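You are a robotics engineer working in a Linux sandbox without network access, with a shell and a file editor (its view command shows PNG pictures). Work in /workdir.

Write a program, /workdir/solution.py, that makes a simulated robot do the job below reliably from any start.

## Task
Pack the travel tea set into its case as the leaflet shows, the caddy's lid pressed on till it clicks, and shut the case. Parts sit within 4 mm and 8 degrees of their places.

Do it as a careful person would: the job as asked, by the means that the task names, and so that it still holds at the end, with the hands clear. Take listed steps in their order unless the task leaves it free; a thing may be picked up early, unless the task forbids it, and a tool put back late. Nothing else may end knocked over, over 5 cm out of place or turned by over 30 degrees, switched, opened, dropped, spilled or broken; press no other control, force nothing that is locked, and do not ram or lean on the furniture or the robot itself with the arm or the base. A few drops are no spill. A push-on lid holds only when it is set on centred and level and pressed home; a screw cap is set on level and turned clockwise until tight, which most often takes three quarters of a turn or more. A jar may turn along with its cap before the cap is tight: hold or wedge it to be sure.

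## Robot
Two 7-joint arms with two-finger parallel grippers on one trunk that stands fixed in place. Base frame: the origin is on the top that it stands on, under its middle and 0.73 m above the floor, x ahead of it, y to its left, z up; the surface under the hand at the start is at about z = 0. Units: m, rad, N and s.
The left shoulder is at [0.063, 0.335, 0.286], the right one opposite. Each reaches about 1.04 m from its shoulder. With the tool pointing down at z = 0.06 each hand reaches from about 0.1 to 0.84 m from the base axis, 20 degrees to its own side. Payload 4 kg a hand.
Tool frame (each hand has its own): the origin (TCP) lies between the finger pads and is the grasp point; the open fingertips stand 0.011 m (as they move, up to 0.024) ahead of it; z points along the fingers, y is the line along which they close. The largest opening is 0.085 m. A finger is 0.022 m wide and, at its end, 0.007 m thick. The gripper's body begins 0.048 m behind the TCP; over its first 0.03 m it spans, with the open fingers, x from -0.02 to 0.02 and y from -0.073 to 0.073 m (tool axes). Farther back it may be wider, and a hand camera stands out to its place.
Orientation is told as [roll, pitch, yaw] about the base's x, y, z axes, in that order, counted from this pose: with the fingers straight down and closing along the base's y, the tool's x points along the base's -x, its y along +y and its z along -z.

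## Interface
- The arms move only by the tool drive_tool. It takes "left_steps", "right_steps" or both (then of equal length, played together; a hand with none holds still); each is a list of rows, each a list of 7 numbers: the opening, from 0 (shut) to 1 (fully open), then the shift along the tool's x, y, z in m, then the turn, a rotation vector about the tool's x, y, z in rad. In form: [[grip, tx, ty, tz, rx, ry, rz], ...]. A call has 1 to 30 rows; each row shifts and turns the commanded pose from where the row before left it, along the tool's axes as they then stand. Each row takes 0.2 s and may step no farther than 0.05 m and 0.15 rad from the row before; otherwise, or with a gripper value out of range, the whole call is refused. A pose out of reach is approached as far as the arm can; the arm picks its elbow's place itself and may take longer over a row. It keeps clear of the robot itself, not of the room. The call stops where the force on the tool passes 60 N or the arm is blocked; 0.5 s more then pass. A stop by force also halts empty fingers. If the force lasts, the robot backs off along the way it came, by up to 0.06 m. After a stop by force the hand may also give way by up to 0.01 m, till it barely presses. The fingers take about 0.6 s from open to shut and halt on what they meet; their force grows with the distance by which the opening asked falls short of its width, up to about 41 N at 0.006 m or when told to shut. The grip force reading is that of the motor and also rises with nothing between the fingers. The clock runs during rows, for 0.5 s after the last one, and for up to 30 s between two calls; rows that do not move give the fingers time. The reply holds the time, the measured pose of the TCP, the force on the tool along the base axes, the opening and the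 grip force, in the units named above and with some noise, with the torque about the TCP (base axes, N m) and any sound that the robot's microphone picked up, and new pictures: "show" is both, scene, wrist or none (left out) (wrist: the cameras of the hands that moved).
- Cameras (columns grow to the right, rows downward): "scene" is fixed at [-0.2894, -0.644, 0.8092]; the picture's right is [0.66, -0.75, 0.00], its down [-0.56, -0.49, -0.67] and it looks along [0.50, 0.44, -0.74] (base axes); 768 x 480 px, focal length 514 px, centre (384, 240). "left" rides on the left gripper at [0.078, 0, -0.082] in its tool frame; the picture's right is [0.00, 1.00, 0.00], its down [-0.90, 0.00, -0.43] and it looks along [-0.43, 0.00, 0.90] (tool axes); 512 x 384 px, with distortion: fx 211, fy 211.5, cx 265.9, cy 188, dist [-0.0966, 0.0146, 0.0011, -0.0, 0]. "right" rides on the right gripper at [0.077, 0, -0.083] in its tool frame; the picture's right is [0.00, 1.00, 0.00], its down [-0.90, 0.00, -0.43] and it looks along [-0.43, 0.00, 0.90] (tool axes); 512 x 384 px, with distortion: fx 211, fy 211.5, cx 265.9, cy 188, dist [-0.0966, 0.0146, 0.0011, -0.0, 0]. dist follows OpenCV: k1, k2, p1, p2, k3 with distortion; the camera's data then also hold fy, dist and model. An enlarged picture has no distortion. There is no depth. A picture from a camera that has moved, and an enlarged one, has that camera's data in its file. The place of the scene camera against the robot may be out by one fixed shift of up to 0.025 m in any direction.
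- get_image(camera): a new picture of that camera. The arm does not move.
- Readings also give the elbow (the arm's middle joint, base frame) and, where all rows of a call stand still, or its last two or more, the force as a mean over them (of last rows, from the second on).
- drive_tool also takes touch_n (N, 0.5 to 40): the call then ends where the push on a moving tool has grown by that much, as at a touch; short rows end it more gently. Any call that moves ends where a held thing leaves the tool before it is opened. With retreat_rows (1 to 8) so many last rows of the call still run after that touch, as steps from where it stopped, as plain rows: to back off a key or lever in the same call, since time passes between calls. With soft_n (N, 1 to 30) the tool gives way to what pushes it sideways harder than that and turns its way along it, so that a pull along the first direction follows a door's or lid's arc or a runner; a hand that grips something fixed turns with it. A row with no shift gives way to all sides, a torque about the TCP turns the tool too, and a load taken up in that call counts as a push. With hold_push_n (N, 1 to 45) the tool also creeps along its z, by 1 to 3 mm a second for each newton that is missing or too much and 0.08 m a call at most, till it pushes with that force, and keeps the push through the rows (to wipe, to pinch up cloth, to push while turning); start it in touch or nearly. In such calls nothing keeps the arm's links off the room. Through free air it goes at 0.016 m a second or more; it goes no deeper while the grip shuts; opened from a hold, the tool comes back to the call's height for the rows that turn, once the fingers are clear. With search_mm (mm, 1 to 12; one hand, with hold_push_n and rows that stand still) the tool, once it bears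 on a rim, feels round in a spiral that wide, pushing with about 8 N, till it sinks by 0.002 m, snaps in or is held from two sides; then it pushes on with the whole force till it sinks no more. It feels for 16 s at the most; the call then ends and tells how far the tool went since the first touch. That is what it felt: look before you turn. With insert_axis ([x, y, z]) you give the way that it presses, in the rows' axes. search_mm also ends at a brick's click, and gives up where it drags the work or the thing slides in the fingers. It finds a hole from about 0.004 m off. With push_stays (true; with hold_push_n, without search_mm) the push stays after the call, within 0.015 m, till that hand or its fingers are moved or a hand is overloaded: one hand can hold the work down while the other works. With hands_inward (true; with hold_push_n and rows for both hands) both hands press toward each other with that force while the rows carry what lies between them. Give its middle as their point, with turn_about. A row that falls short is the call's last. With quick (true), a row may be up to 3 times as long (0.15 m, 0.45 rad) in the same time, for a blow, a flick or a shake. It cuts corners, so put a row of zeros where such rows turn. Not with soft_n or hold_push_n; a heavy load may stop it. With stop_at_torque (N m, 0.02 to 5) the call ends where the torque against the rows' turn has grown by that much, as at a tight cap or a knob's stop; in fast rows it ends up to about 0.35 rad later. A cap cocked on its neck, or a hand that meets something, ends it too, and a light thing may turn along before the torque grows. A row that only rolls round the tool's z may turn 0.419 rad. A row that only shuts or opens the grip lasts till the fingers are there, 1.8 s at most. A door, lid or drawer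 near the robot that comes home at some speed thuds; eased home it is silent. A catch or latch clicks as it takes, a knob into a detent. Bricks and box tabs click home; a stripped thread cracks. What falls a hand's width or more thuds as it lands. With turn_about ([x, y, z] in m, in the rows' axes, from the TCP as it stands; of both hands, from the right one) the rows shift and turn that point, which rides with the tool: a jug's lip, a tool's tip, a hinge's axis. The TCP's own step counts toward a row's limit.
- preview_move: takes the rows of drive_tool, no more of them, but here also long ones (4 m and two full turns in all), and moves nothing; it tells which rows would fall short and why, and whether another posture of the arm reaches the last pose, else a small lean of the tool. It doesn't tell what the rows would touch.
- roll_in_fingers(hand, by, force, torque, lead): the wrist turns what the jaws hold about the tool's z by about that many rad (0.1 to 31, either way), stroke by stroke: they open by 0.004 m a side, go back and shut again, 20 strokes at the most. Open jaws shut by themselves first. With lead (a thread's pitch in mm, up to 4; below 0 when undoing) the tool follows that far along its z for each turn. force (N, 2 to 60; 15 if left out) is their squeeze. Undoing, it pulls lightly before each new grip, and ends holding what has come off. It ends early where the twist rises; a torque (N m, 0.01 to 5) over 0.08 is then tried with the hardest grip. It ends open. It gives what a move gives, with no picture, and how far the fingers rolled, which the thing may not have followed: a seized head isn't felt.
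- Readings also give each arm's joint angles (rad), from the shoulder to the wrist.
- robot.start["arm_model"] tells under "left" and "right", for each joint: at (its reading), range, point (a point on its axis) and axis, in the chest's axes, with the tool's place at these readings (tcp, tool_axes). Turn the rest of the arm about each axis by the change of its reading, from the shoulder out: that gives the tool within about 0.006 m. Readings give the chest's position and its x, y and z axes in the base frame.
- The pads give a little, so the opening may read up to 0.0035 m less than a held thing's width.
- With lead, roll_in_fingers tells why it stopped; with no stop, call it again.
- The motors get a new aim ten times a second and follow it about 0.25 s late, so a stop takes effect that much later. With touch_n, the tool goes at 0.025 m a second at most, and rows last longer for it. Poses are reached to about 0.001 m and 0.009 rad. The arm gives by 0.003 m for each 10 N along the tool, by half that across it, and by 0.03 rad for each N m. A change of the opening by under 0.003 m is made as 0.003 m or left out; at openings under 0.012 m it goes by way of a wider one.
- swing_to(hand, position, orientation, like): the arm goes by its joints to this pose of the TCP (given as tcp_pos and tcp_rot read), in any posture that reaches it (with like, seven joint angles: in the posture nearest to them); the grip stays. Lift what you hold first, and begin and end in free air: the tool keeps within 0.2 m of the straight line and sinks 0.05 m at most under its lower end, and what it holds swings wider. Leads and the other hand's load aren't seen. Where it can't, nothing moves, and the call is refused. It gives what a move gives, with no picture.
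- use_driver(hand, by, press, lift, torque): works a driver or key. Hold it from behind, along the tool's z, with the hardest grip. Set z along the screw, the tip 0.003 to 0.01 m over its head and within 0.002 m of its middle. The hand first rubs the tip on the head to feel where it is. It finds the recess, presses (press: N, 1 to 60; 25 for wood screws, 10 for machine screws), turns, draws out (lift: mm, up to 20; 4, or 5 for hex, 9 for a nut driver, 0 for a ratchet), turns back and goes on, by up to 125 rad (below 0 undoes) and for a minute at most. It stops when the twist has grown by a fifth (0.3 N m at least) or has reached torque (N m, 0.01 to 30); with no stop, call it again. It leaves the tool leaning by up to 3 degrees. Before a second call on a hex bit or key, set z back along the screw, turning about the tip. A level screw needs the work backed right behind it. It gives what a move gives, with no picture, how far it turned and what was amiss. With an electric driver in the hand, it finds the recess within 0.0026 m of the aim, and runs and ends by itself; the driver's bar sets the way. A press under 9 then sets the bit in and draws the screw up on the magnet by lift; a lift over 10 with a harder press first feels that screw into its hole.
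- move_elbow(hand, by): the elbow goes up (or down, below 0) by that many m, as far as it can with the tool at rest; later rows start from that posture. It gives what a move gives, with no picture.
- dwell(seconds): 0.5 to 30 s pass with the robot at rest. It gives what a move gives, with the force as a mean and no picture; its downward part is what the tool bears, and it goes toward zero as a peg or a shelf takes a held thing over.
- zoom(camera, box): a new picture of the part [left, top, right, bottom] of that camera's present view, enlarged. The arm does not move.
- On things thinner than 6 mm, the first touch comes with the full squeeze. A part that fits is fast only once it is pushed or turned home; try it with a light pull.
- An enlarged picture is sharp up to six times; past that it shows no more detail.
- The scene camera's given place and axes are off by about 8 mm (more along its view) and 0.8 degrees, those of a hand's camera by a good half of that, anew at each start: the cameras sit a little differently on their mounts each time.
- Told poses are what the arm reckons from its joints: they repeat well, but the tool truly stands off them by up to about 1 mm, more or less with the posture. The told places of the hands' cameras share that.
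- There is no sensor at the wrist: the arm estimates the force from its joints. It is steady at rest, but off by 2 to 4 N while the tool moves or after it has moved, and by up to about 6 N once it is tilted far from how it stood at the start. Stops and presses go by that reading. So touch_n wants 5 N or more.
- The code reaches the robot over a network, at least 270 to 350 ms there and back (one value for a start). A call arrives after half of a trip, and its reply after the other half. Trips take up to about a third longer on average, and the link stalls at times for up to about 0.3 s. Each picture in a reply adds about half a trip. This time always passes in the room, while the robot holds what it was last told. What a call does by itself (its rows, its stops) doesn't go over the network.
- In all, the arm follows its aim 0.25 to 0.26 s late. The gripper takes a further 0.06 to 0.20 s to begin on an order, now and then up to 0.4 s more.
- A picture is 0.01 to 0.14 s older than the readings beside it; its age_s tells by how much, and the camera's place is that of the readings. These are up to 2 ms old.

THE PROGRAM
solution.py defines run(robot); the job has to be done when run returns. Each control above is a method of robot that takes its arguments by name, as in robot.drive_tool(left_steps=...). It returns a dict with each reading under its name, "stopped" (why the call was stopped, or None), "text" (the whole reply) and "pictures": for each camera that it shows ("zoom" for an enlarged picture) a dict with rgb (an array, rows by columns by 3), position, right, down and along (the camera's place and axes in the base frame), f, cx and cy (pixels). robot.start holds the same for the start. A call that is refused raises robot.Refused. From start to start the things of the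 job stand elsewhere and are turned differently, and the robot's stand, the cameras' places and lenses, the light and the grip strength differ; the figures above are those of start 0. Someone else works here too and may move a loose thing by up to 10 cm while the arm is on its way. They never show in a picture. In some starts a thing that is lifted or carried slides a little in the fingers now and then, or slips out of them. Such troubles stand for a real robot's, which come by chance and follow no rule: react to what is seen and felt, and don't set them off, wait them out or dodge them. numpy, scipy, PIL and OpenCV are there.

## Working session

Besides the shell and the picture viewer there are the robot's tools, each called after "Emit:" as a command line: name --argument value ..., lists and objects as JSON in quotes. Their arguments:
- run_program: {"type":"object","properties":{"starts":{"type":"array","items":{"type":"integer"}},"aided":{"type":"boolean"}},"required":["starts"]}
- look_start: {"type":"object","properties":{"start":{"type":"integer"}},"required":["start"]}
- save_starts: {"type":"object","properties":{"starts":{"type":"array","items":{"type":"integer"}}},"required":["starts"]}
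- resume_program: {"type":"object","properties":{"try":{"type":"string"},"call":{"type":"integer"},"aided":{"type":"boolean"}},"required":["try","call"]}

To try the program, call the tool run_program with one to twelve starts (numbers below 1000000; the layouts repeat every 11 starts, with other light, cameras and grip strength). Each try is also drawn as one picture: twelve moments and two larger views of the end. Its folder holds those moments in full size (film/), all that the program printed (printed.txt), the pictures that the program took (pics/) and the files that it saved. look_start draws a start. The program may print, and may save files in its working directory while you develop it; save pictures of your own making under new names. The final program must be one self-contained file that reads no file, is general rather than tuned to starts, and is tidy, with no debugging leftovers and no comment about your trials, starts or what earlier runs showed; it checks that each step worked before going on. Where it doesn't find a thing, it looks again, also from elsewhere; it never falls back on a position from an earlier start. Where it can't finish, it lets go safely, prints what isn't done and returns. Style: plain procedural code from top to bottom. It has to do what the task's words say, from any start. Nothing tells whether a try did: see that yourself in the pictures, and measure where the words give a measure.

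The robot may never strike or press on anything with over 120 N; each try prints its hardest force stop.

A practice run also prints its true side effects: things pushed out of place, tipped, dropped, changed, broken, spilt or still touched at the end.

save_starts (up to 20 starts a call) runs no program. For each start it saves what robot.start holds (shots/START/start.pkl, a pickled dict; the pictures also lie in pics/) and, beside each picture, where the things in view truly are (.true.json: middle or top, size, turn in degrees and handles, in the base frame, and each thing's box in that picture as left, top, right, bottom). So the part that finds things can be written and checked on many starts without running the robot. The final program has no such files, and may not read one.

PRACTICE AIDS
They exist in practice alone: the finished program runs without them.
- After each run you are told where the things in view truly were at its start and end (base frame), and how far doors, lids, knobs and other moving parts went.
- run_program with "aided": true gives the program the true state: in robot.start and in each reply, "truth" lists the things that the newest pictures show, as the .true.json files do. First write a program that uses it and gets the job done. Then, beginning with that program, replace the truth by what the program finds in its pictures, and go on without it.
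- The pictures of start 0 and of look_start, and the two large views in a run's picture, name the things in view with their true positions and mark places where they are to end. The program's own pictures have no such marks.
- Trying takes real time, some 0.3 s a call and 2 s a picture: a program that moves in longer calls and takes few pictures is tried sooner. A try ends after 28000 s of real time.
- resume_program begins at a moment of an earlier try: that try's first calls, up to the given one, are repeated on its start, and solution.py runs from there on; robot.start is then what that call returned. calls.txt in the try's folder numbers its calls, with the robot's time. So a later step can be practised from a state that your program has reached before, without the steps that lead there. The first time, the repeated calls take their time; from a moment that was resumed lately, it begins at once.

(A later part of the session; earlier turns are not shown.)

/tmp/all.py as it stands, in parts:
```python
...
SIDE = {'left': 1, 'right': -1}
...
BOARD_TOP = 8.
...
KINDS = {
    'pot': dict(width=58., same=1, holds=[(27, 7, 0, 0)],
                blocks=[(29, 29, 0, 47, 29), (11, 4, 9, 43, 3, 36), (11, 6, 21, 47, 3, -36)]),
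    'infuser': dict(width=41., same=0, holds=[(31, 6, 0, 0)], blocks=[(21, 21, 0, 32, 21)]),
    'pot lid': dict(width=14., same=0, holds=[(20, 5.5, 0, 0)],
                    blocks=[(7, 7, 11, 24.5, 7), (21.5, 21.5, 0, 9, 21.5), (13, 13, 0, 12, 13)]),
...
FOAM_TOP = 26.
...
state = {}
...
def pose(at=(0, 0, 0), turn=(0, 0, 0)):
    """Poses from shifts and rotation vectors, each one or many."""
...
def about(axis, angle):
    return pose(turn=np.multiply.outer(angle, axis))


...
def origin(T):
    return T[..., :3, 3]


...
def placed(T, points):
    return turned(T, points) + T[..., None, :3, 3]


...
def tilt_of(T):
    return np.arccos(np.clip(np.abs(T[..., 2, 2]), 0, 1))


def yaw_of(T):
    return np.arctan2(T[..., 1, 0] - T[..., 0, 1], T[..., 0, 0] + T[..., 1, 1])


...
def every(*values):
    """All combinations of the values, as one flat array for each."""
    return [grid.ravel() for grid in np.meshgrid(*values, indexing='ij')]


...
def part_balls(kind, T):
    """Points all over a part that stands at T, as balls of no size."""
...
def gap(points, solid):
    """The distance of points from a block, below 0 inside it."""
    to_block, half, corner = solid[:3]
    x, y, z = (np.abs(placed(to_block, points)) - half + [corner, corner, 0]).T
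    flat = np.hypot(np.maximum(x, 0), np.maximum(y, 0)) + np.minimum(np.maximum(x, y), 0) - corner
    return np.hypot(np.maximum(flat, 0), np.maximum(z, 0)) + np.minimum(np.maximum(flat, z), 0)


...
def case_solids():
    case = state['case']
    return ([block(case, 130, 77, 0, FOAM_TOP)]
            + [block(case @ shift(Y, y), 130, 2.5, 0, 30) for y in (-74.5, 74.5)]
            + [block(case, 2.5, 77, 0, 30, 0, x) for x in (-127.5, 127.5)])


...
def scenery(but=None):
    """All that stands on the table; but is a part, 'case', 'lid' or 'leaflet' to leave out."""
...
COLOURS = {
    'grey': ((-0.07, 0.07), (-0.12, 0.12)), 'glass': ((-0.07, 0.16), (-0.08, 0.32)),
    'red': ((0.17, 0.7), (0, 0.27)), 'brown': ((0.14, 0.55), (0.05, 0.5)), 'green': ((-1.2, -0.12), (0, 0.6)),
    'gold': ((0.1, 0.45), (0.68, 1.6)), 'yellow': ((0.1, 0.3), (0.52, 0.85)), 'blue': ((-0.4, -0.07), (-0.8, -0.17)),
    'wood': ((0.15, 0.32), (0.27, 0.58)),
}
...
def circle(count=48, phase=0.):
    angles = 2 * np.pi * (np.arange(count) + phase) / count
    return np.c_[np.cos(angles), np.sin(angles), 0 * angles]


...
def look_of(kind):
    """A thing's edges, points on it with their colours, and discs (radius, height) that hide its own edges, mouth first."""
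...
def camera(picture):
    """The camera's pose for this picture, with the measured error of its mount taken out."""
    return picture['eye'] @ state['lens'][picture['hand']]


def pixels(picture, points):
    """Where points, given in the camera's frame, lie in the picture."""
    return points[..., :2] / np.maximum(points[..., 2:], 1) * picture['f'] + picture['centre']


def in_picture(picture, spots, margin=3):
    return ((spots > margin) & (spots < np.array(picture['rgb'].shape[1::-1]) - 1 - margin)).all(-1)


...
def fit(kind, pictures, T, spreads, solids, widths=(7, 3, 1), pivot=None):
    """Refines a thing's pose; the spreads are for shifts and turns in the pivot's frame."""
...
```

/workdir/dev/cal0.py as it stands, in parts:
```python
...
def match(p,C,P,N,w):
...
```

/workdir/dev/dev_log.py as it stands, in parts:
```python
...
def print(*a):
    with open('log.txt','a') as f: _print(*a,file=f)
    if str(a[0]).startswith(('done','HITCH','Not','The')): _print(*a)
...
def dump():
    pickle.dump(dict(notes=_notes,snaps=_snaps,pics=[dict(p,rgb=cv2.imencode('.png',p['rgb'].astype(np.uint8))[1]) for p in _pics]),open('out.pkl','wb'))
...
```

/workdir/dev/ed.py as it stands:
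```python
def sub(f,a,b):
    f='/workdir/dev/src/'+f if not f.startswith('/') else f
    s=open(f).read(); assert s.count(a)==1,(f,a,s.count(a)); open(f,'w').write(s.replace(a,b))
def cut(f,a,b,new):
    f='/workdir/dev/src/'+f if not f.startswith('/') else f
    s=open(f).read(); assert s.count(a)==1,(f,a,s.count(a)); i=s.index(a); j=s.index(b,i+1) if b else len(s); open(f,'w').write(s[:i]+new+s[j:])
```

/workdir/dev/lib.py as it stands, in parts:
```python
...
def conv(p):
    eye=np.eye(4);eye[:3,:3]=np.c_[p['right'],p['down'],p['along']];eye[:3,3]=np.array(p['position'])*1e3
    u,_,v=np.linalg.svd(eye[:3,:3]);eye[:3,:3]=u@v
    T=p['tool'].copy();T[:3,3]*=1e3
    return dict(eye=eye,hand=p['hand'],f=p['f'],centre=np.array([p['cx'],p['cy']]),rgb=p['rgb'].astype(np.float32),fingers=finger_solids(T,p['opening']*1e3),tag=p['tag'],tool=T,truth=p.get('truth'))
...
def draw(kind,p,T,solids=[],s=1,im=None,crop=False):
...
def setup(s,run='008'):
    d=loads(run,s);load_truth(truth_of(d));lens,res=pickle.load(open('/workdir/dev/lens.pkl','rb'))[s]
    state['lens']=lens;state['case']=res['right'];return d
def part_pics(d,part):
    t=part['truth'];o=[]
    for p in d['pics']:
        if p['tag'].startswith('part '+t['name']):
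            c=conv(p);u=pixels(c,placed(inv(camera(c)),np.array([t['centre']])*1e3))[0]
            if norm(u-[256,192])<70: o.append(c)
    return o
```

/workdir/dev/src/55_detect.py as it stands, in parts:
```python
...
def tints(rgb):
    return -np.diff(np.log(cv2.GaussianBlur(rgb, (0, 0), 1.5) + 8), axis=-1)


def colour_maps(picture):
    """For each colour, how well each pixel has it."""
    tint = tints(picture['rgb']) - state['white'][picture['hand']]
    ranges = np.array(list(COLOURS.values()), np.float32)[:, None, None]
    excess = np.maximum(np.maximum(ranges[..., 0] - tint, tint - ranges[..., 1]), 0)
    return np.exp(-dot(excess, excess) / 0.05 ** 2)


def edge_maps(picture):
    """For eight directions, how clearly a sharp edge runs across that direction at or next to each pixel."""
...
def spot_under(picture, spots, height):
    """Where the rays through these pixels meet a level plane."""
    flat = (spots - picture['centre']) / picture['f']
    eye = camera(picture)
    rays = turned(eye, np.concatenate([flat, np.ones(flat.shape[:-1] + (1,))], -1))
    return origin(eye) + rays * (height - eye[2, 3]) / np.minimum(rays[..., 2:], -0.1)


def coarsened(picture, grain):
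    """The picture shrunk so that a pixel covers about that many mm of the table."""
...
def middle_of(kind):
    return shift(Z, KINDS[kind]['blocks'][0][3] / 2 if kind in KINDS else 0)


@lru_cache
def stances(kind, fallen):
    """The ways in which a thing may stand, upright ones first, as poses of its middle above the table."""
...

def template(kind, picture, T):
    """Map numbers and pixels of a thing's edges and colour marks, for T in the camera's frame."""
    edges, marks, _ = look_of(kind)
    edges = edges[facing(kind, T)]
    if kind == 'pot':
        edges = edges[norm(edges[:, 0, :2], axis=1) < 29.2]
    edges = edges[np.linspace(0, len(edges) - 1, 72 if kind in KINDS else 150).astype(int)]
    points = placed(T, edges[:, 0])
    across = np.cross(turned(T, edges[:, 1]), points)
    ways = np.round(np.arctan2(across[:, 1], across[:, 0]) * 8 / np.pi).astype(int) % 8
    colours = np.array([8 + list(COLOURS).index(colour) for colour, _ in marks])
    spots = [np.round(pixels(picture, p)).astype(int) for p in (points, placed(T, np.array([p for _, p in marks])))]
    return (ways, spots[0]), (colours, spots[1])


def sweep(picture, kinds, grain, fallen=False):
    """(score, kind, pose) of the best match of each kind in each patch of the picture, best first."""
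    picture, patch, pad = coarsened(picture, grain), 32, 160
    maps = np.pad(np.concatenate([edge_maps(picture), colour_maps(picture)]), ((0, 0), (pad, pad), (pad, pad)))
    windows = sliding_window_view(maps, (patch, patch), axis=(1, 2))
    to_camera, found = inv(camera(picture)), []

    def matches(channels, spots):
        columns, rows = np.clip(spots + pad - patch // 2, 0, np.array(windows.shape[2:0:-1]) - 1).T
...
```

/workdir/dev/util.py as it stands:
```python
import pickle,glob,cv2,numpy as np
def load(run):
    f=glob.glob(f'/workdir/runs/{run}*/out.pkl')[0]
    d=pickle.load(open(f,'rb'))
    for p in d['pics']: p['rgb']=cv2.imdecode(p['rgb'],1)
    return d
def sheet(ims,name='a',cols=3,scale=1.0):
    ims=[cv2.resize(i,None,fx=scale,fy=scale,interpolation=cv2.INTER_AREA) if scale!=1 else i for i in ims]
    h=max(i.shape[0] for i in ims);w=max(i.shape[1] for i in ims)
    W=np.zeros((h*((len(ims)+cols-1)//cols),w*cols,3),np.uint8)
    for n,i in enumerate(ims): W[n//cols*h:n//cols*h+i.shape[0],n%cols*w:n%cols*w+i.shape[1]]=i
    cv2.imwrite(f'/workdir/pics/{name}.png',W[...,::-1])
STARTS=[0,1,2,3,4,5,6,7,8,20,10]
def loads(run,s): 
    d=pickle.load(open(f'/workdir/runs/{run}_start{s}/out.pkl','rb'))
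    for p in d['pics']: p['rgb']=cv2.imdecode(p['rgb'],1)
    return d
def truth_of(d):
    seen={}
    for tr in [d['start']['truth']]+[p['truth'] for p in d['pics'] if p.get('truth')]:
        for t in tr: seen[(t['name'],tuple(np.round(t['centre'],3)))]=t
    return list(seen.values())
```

View /workdir/pics/a.png

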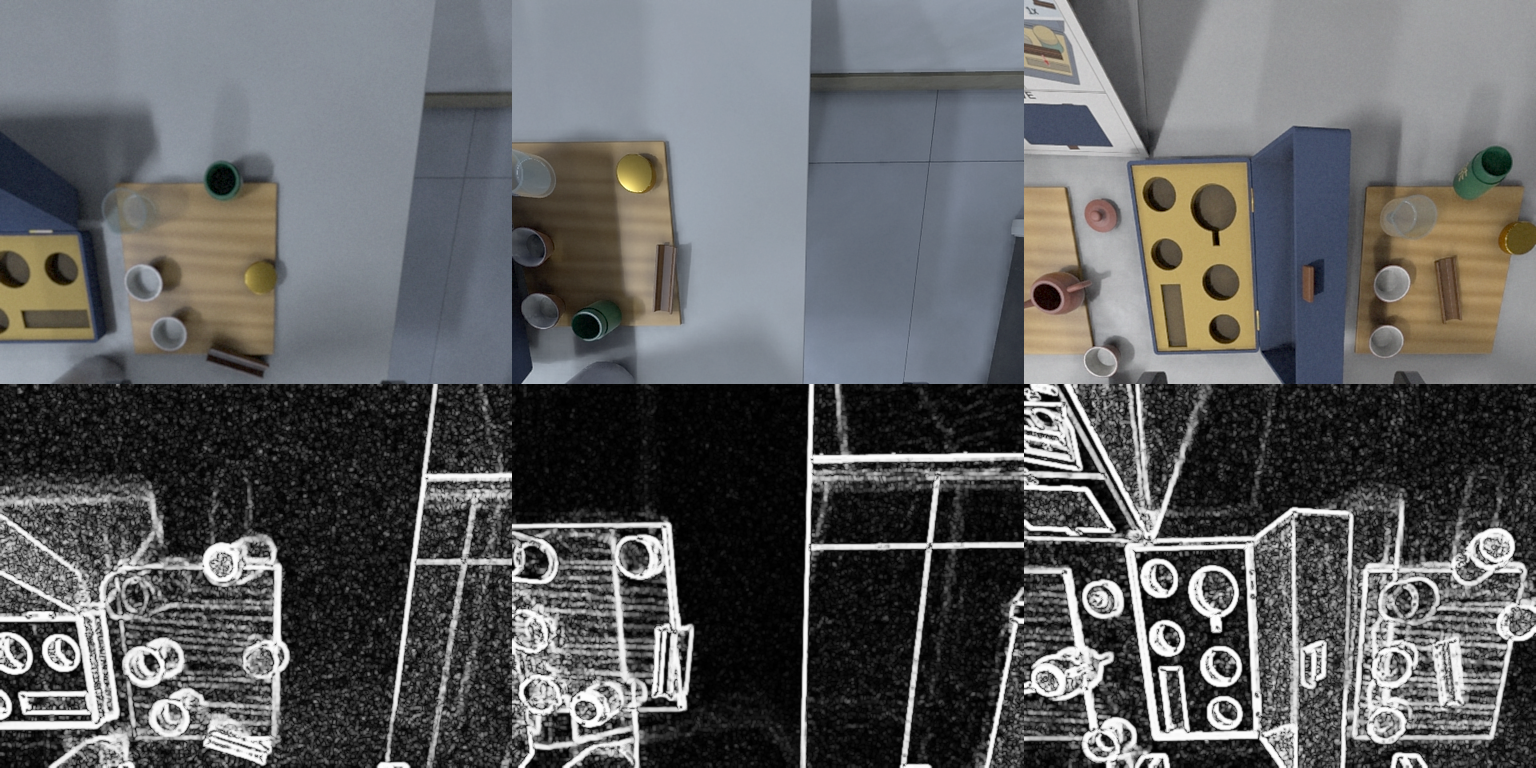

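```bash
cd /workdir/dev; python - <<'E'
from ed import *
cut('55_detect.py','@lru_cache\ndef stances','def template','''def ground(spots):
    """About how high the surface is that things stand on at these spots."""
    if state['case'] is None:
        return np.full(len(spots), BOARD_TOP / 2)
    return np.where(gap(spots * [1, 1, 0], case_solids()[0]) <= 0, FOAM_TOP - 6, BOARD_TOP / 2)


@lru_cache
def stances(kind, fallen):
    """The ways in which a thing may stand, as poses of its middle above the ground."""
    if kind not in KINDS:
        return pose(-BOARD_TOP / 2 * Z, np.outer(np.radians(np.arange(0, 360, 3)), Z))
    if kind == 'scoop':
        roll, yaw = np.radians(every([0, 15, -15] + [55, -55, 90, -90, 180] * fallen, np.arange(0, 180, 6)))
        return middle_of(kind) @ about(Z, yaw) @ about(X, roll)
    tilts = [(0, 1), (14, 8), (27, 12)] + [(45, 16), (68, 20), (90, 24), (107, 24), (135, 16), (180, 1)] * fallen
    return middle_of(kind) @ pose(turn=np.vstack([np.radians(tilt) * circle(count) for tilt, count in tilts]))


''')
cut('55_detect.py','def sweep(',None,'''def sweep(picture, kinds, spots, grain, fallen=False):
    """(score, kind, pose) of the best match of each kind in each patch of the picture near the spots, best first."""
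    picture, patch, pad = coarsened(picture, grain), 32, 160
    maps = np.pad(np.concatenate([edge_maps(picture), colour_maps(picture)]), ((0, 0), (pad, pad), (pad, pad)))
    windows = sliding_window_view(maps, (patch, patch), axis=(1, 2))
    to_camera, found = inv(camera(picture)), []

    def matches(channels, places):
        columns, rows = np.clip(places + pad - patch // 2, 0, np.array(windows.shape[2:0:-1]) - 1).T
        return windows[channels, rows, columns].mean(0)

    centres = np.transpose(every(*[np.arange(patch // 2, n, patch) for n in picture['rgb'].shape[1::-1]]))
    under = spot_under(picture, centres, 30)
    near = norm((under[:, None] - spots)[..., :2], axis=-1).min(1) < 25 + 20 * grain
    for (centre, height), kind in product(zip(centres[near], ground(under[near])), kinds):
        best = (0, None, None)
        for stance in stances(kind, fallen):
            T, level = stance.copy(), stance[2, 3] + height
            T[:3, 3] = spot_under(picture, centre, level)
            edges, marks = template(kind, picture, to_camera @ T @ inv(middle_of(kind)))
            colour = matches(*marks)
            scores = matches(*edges) * (0.3 + 0.7 * colour) - 0.04 * tilt_of(T)
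            if scores.max() > best[0]:
                row, column = np.unravel_index(scores.argmax(), scores.shape)
                T[:3, 3] = spot_under(picture, centre + [column, row] - patch // 2, level)
                best = (scores.max(), kind, T @ inv(middle_of(kind)))
            if kind in KINDS and (colour.max() < 0.25 or best[0] < 0.15 and kind != 'scoop'):
                break
        if best[0] > 0.25:
            found.append(best)
    return sorted(found, key=lambda match: -match[0])


def colour_at(picture, maps, colour, points):
    """How well the picture has that colour at these points; 0 outside it."""
    spots = pixels(picture, placed(inv(camera(picture)), points))
    inside = in_picture(picture, spots)
    columns, rows = np.moveaxis(np.where(inside[..., None], spots, 0).astype(int), -1, 0)
    return maps[list(COLOURS).index(colour), rows, columns] * inside


def colour_score(kind, picture, T):
    maps = colour_maps(picture)
    return np.mean([colour_at(picture, maps, colour, placed(T, np.array([point]))) for colour, point in look_of(kind)[1]])


def fit_part(kind, picture, T, spreads, solids):
    """Fits a part near T, trying all turns of one with a spout. Returns its pose and score."""
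    T, score, shown = fit(kind, [picture], T, spreads, solids, (7, 3, 1, 1), T @ middle_of(kind))
    if KINDS[kind]['same'] == 1 and score > 0.2:
        tries = [fit(kind, [picture], T @ about(Z, yaw), (0.5, 0.5, 0.5, 0.01, 0.01, 0.08), solids, (3, 1))
                 for yaw in np.radians(np.arange(0, 360, 10))]
        T = max(tries, key=lambda result: result[1])[0]
        T, score, shown = fit(kind, [picture], T, spreads, solids, (3, 1, 1), T @ middle_of(kind))
    return T, score * min(shown / 0.7, 1)


''')
E
cat > tid.py <<'E'
from lib import *
import sys
def white(ps):
    t=np.vstack([tints(p['rgb']).reshape(-1,2)[p['rgb'][...,1].ravel()>45] for p in ps]);return np.median(t[norm(t,axis=1)<0.3],0)
for s in [int(a) for a in sys.argv[1:]] or STARTS:
    d=setup(s);ps=[conv(p) for p in d['pics'] if p['tag']=='survey']
    state['white']={h:white([p for p in ps if p['hand']==h]) for h in SIDE}
    parts=state['parts'];state['parts']=[];out=[];t0=time.time()
    for q in parts:
        for p in part_pics(d,q)[-1:]:
            sv=min(ps,key=lambda a:norm(origin(a['eye'])-origin(p['eye'])))
            m=origin(q['pose']@middle_of(q['kind']))
            ms=[x for x in sweep(sv,list(KINDS),m[None],1.2) if norm((origin(x[2]@middle_of(x[1]))-m)[:2])<25]
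            res={}
            for sc,k,T in ms[:10]:
                F,score=fit_part(k,p,T,(5,5,4,.15,.15,.1),scenery());c=colour_score(k,p,F)
                res[k]=max(res.get(k,(0,)),(round(float(score),2),round(float(c),2),round(float(norm(origin(F@middle_of(k))-m)),1),round(float(np.degrees(np.arccos(min(1,F[:3,2]@q['pose'][:3,2]))))),round(float(np.degrees(yaw_of(inv(F)@q['pose'])))) if KINDS[k]['same'] else 0))
            own=res.pop(q['kind'],None);oth=max([(v[:2],k) for k,v in res.items() if v[1]>0.3],default=None)
            print(s,q['kind'],own,'|',oth,'!!' if not own or own[0]<0.6 or own[1]<0.6 or own[2]>4 or own[3]>5 or oth and oth[0][0]>own[0]-0.2 else '')
    print('%.0fs'%(time.time()-t0))
E
(timeout 550 python tid.py 0 1 2 3 4 > /tmp/o1 &  timeout 550 python tid.py 5 6 7 20 10 > /tmp/o2; wait); cat /tmp/o1 /tmp/o2 | grep '!!\|pitcher (\|s$\| pot (' ; cat /tmp/o1 /tmp/o2 | wc -l
```

```text
0 pot (0.85, 1.0, 2.1, 2, 0) | ((0.6, 0.98), 'pot lid') 
0 pot lid (0.69, 1.0, 3.4, 31, 0) | ((0.28, 0.67), 'pot') !!
0 pitcher (0.64, 1.0, 11.1, 23, 2) | ((0.29, 0.65), 'cup') !!
0 scoop (0.54, 0.62, 6.1, 36, -4) | ((0.46, 0.34), 'pot lid') !!
0 caddy lid (0.89, 1.0, 3.3, 11, 0) | ((0.41, 0.5), 'scoop') !!
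21s
1 pot (0.89, 1.0, 3.3, 0, 0) | ((0.55, 0.99), 'pot lid') 
1 pitcher (0.71, 0.58, 5.4, 12, 5) | ((0.2, 0.43), 'scoop') !!
1 cup (0.34, 0.31, 3.4, 1, 0) | ((0.16, 0.58), 'scoop') !!
1 cup None | None !!
14s
2 pot (0.9, 1.0, 1.1, 0, 0) | ((0.54, 0.97), 'pot lid') 
2 pitcher (0.92, 1.0, 0.6, 0, 0) | ((0.46, 0.82), 'cup') 
2 cup (0.81, 1.0, 2.3, 9, 0) | ((0.79, 1.0), 'pitcher') !!
2 cup (0.46, 0.5, 9.8, 23, 0) | ((0.34, 0.5), 'infuser') !!
20s
3 pot (0.86, 1.0, 2.6, 0, 0) | ((0.66, 0.91), 'pot lid') !!
3 pitcher (0.77, 0.99, 1.7, 0, 0) | ((0.31, 0.87), 'infuser') 
3 scoop (0.73, 0.57, 1.3, 1, 0) | ((0.19, 0.81), 'infuser') !!
3 caddy lid (0.68, 0.86, 3.3, 41, 0) | ((0.38, 0.38), 'cup') !!
20s
4 pot (0.9, 1.0, 0.7, 0, 0) | ((0.62, 0.93), 'pot lid') 
4 pitcher (0.4, 1.0, 29.3, 29, 1) | ((0.42, 1.0), 'infuser') !!
4 scoop (0.75, 0.41, 0.6, 1, -180) | None !!
23s
5 pot (0.86, 0.99, 1.1, 0, 1) | ((0.69, 0.93), 'pot lid') !!
5 infuser (0.44, 1.0, 7.9, 30, 0) | ((0.35, 1.0), 'cup') !!
5 pot lid (0.52, 1.0, 7.0, 34, 0) | ((0.27, 0.58), 'pitcher') !!
5 pitcher (0.61, 1.0, 18.0, 36, 1) | ((0.34, 0.44), 'pot') !!
5 caddy (0.58, 1.0, 9.6, 32, 0) | ((0.3, 0.32), 'cup') !!
5 caddy lid (0.9, 1.0, 1.5, 12, 0) | ((0.37, 0.47), 'infuser') !!
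19s
6 pot (0.89, 1.0, 2.1, 0, 0) | ((0.6, 0.95), 'pot lid') 
6 pitcher (0.59, 1.0, 22.6, 25, -107) | ((0.42, 0.98), 'infuser') !!
6 caddy lid (0.91, 1.0, 2.1, 11, 0) | ((0.41, 0.5), 'scoop') !!
22s
7 pot (0.87, 1.0, 1.7, 0, 0) | ((0.56, 0.85), 'pot lid') 
7 pitcher (0.94, 1.0, 1.1, 0, 0) | ((0.46, 0.58), 'cup') 
7 scoop (0.77, 0.56, 2.2, 1, 0) | None !!
25s
20 pot (0.9, 1.0, 2.5, 0, 0) | ((0.46, 0.67), 'pot lid') 
20 infuser (0.86, 1.0, 1.6, 18, 0) | ((0.33, 0.92), 'pitcher') !!
20 pitcher (0.83, 1.0, 1.2, 1, 0) | ((0.35, 0.78), 'infuser') 
20 caddy lid (0.83, 1.0, 11.7, 16, 0) | None !!
25s
10 pot (0.91, 1.0, 3.8, 0, 0) | ((0.62, 0.78), 'pot lid') 
10 pitcher (0.83, 1.0, 2.1, 1, 0) | ((0.35, 0.91), 'infuser') 
10 caddy lid (0.82, 1.0, 10.0, 15, 0) | None !!
21s
120
```

```bash
cd /workdir/dev; python - <<'E'
from ed import *
cut('55_detect.py',"        best = (0, None, None)\n","def colour_at",'''        for stance in stances(kind, fallen):
            T, level = stance.copy(), stance[2, 3] + height
            T[:3, 3] = spot_under(picture, centre, level)
            edges, marks = template(kind, picture, to_camera @ T @ inv(middle_of(kind)))
            colour = matches(*marks)
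            scores = matches(*edges) * (0.3 + 0.7 * colour) - 0.1 * tilt_of(T)
            if scores.max() > 0.25:
                row, column = np.unravel_index(scores.argmax(), scores.shape)
                T[:3, 3] = spot_under(picture, centre + [column, row] - patch // 2, level)
                found.append((scores.max(), kind, T @ inv(middle_of(kind))))
            if kind in KINDS and tilt_of(T) < 0.1 and (colour.max() < 0.25 or scores.max() < 0.15 and kind != 'scoop'):
                break
    return sorted(found, key=lambda match: -match[0])


''')
sub('55_detect.py','"""(score, kind, pose) of the best match of each kind in each patch of the picture near the spots, best first."""','"""(score, kind, pose) for the good matches in the picture near the spots, best first."""')
cut('55_detect.py',"def fit_part(",None,'''def centre_of(kind, T):
    return origin(T @ middle_of(kind))


def likelihood(kind, T, score, fallen):
    """A fit's score, lowered for a part that leans or that would float above the ground or sink into it."""
    lowest = part_balls(kind, T)[:, 2].min()
    astray = max(abs(lowest - ground(origin(T)[None])[0]) - (25 if fallen else 7), 0)
    return score - 0.1 * tilt_of(T) - 0.02 * astray


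def turn_spout(kind, pictures, T, solids):
    """The part at T, turned about its axis to where its spout fits best."""
    tries = [fit(kind, pictures, T @ about(Z, yaw), (0.5, 0.5, 0.5, 0.01, 0.01, 0.08), solids, (3, 1))
             for yaw in np.radians(np.arange(0, 360, 10))]
    return max(tries, key=lambda result: result[1])[0]


def recognise(picture, kinds, spot, fallen):
    """(rating, kind, pose) for each of the kinds that may stand at the spot of a close picture, best first."""
    solids, found = scenery(), []
    matches = [match for match in sweep(picture, kinds, spot[None], 0.7, fallen)
               if norm((centre_of(*match[1:]) - spot)[:2]) < 32]
    spreads = (5, 5, 10 if fallen else 4, 0.12, 0.12, 0.1)

    def rated(kind, T, widths):
        T, score, shown = fit(kind, [picture], T, spreads, solids, widths, pose(centre_of(kind, T)))
        return likelihood(kind, T, score * min(shown / 0.75, 1), fallen), T

    for kind in kinds:
        starts = [T for score, its_kind, T in matches if its_kind == kind and score > 0.6 * matches[0][0]]
        starts = starts[:10] + [T for T in starts[10:] if tilt_of(T) < 0.1][:2]
        if starts:
            rating, T = max((rated(kind, T, (5, 2, 1)) for T in starts), key=lambda result: result[0])
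            if KINDS[kind]['same'] == 1 and rating > 0.2:
                T = turn_spout(kind, [picture], T, solids)
            rating, T = rated(kind, T, (3, 1, 1))
            found.append((rating * min(0.3 + 1.4 * colour_score(kind, picture, T), 1), kind, T))
    return sorted(found, key=lambda result: -result[0])


''')
E
cat > tid.py <<'E'
from lib import *
import sys
def white(ps):
    t=np.vstack([tints(p['rgb']).reshape(-1,2)[p['rgb'][...,1].ravel()>45] for p in ps]);return np.median(t[norm(t,axis=1)<0.3],0)
ims=[]
for s in [int(a) for a in sys.argv[2:]] or STARTS:
    d=setup(s);ps=[conv(p) for p in d['pics'] if p['tag']=='survey']
    state['white']={h:white([p for p in ps if p['hand']==h]) for h in SIDE}
    parts=state['parts'];state['parts']=[];out=[];t0=time.time()
    for q in parts:
        for p in part_pics(d,q)[-1:]:
            m=origin(q['pose']@middle_of(q['kind']));res={}
            for score,k,F in recognise(p,list(KINDS),m,False):
                res[k]=(round(float(score),2),round(float(norm(origin(F@middle_of(k))-m)),1),round(float(np.degrees(np.arccos(min(1,F[:3,2]@q['pose'][:3,2]))))),round(float(np.degrees(yaw_of(inv(F)@q['pose'])))) if KINDS[k]['same'] else 0,F)
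            own=res.pop(q['kind'],None);oth=max([(v[0],k) for k,v in res.items()],default=None)
            bad=not own or own[0]<0.6 or own[1]>4 or own[2]>5 or oth and oth[0]>own[0]-0.15 or 5<abs(own[3])<175
            print(s,q['kind'],round(np.degrees(tilt_of(q['pose']))),own and own[:4],'|',oth,'!!' if bad else '')
            if bad: ims.append(draw(q['kind'],p,own[4] if own else q['pose'],scenery(),2,crop=300));cv2.putText(ims[-1],f"{s} {q['kind']}",(3,15),0,0.5,(255,255,0))
    print('%.0fs'%(time.time()-t0))
pickle.dump(ims,open('/tmp/ims%s.pkl'%sys.argv[1],'wb'))
E
(timeout 550 python tid.py a 0 1 2 3 4 > /tmp/o1 &  timeout 550 python tid.py b 5 6 7 20 10 > /tmp/o2; wait); cat /tmp/o1 /tmp/o2 | grep '!!\|pitcher . (\|s$' ; python -c "
from util import *
sheet(pickle.load(open('/tmp/imsa.pkl','rb'))+pickle.load(open('/tmp/imsb.pkl','rb')),cols=6)"
```

```text
0 pitcher 0 (0.72, 0.5, 0, 0) | None 
0 scoop 15 (0.63, 6.4, 16, -1) | None !!
0 caddy lid 0 (0.86, 2.9, 10, 0) | None !!
10s
1 pitcher 0 (0.65, 6.0, 14, -69) | None !!
1 cup 0 None | None !!
1 cup 0 None | None !!
7s
2 pitcher 0 (0.92, 0.6, 0, 0) | (0.45, 'cup') 
2 cup 0 (0.45, 0.8, 0, 0) | None !!
8s
3 pitcher 0 (0.77, 1.7, 0, 0) | (0.25, 'cup') 
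8s
4 pitcher 0 (0.8, 0.7, 0, 0) | (0.35, 'cup') 
4 scoop 0 (0.75, 1.4, 14, -180) | None !!
9s
5 pitcher 0 (0.78, 1.0, 0, 0) | None 
8s
6 pitcher 0 (0.93, 1.0, 0, 0) | (0.37, 'cup') 
6 caddy lid 0 (0.85, 3.7, 7, 0) | None !!
8s
7 pitcher 0 (0.94, 1.1, 0, 0) | (0.46, 'cup') 
9s
20 infuser 27 (0.8, 1.6, 18, 0) | (0.33, 'cup') !!
20 pitcher 0 (0.83, 1.2, 1, 0) | (0.24, 'cup') 
9s
10 pitcher 0 (0.83, 2.1, 1, 0) | None 
9s
```

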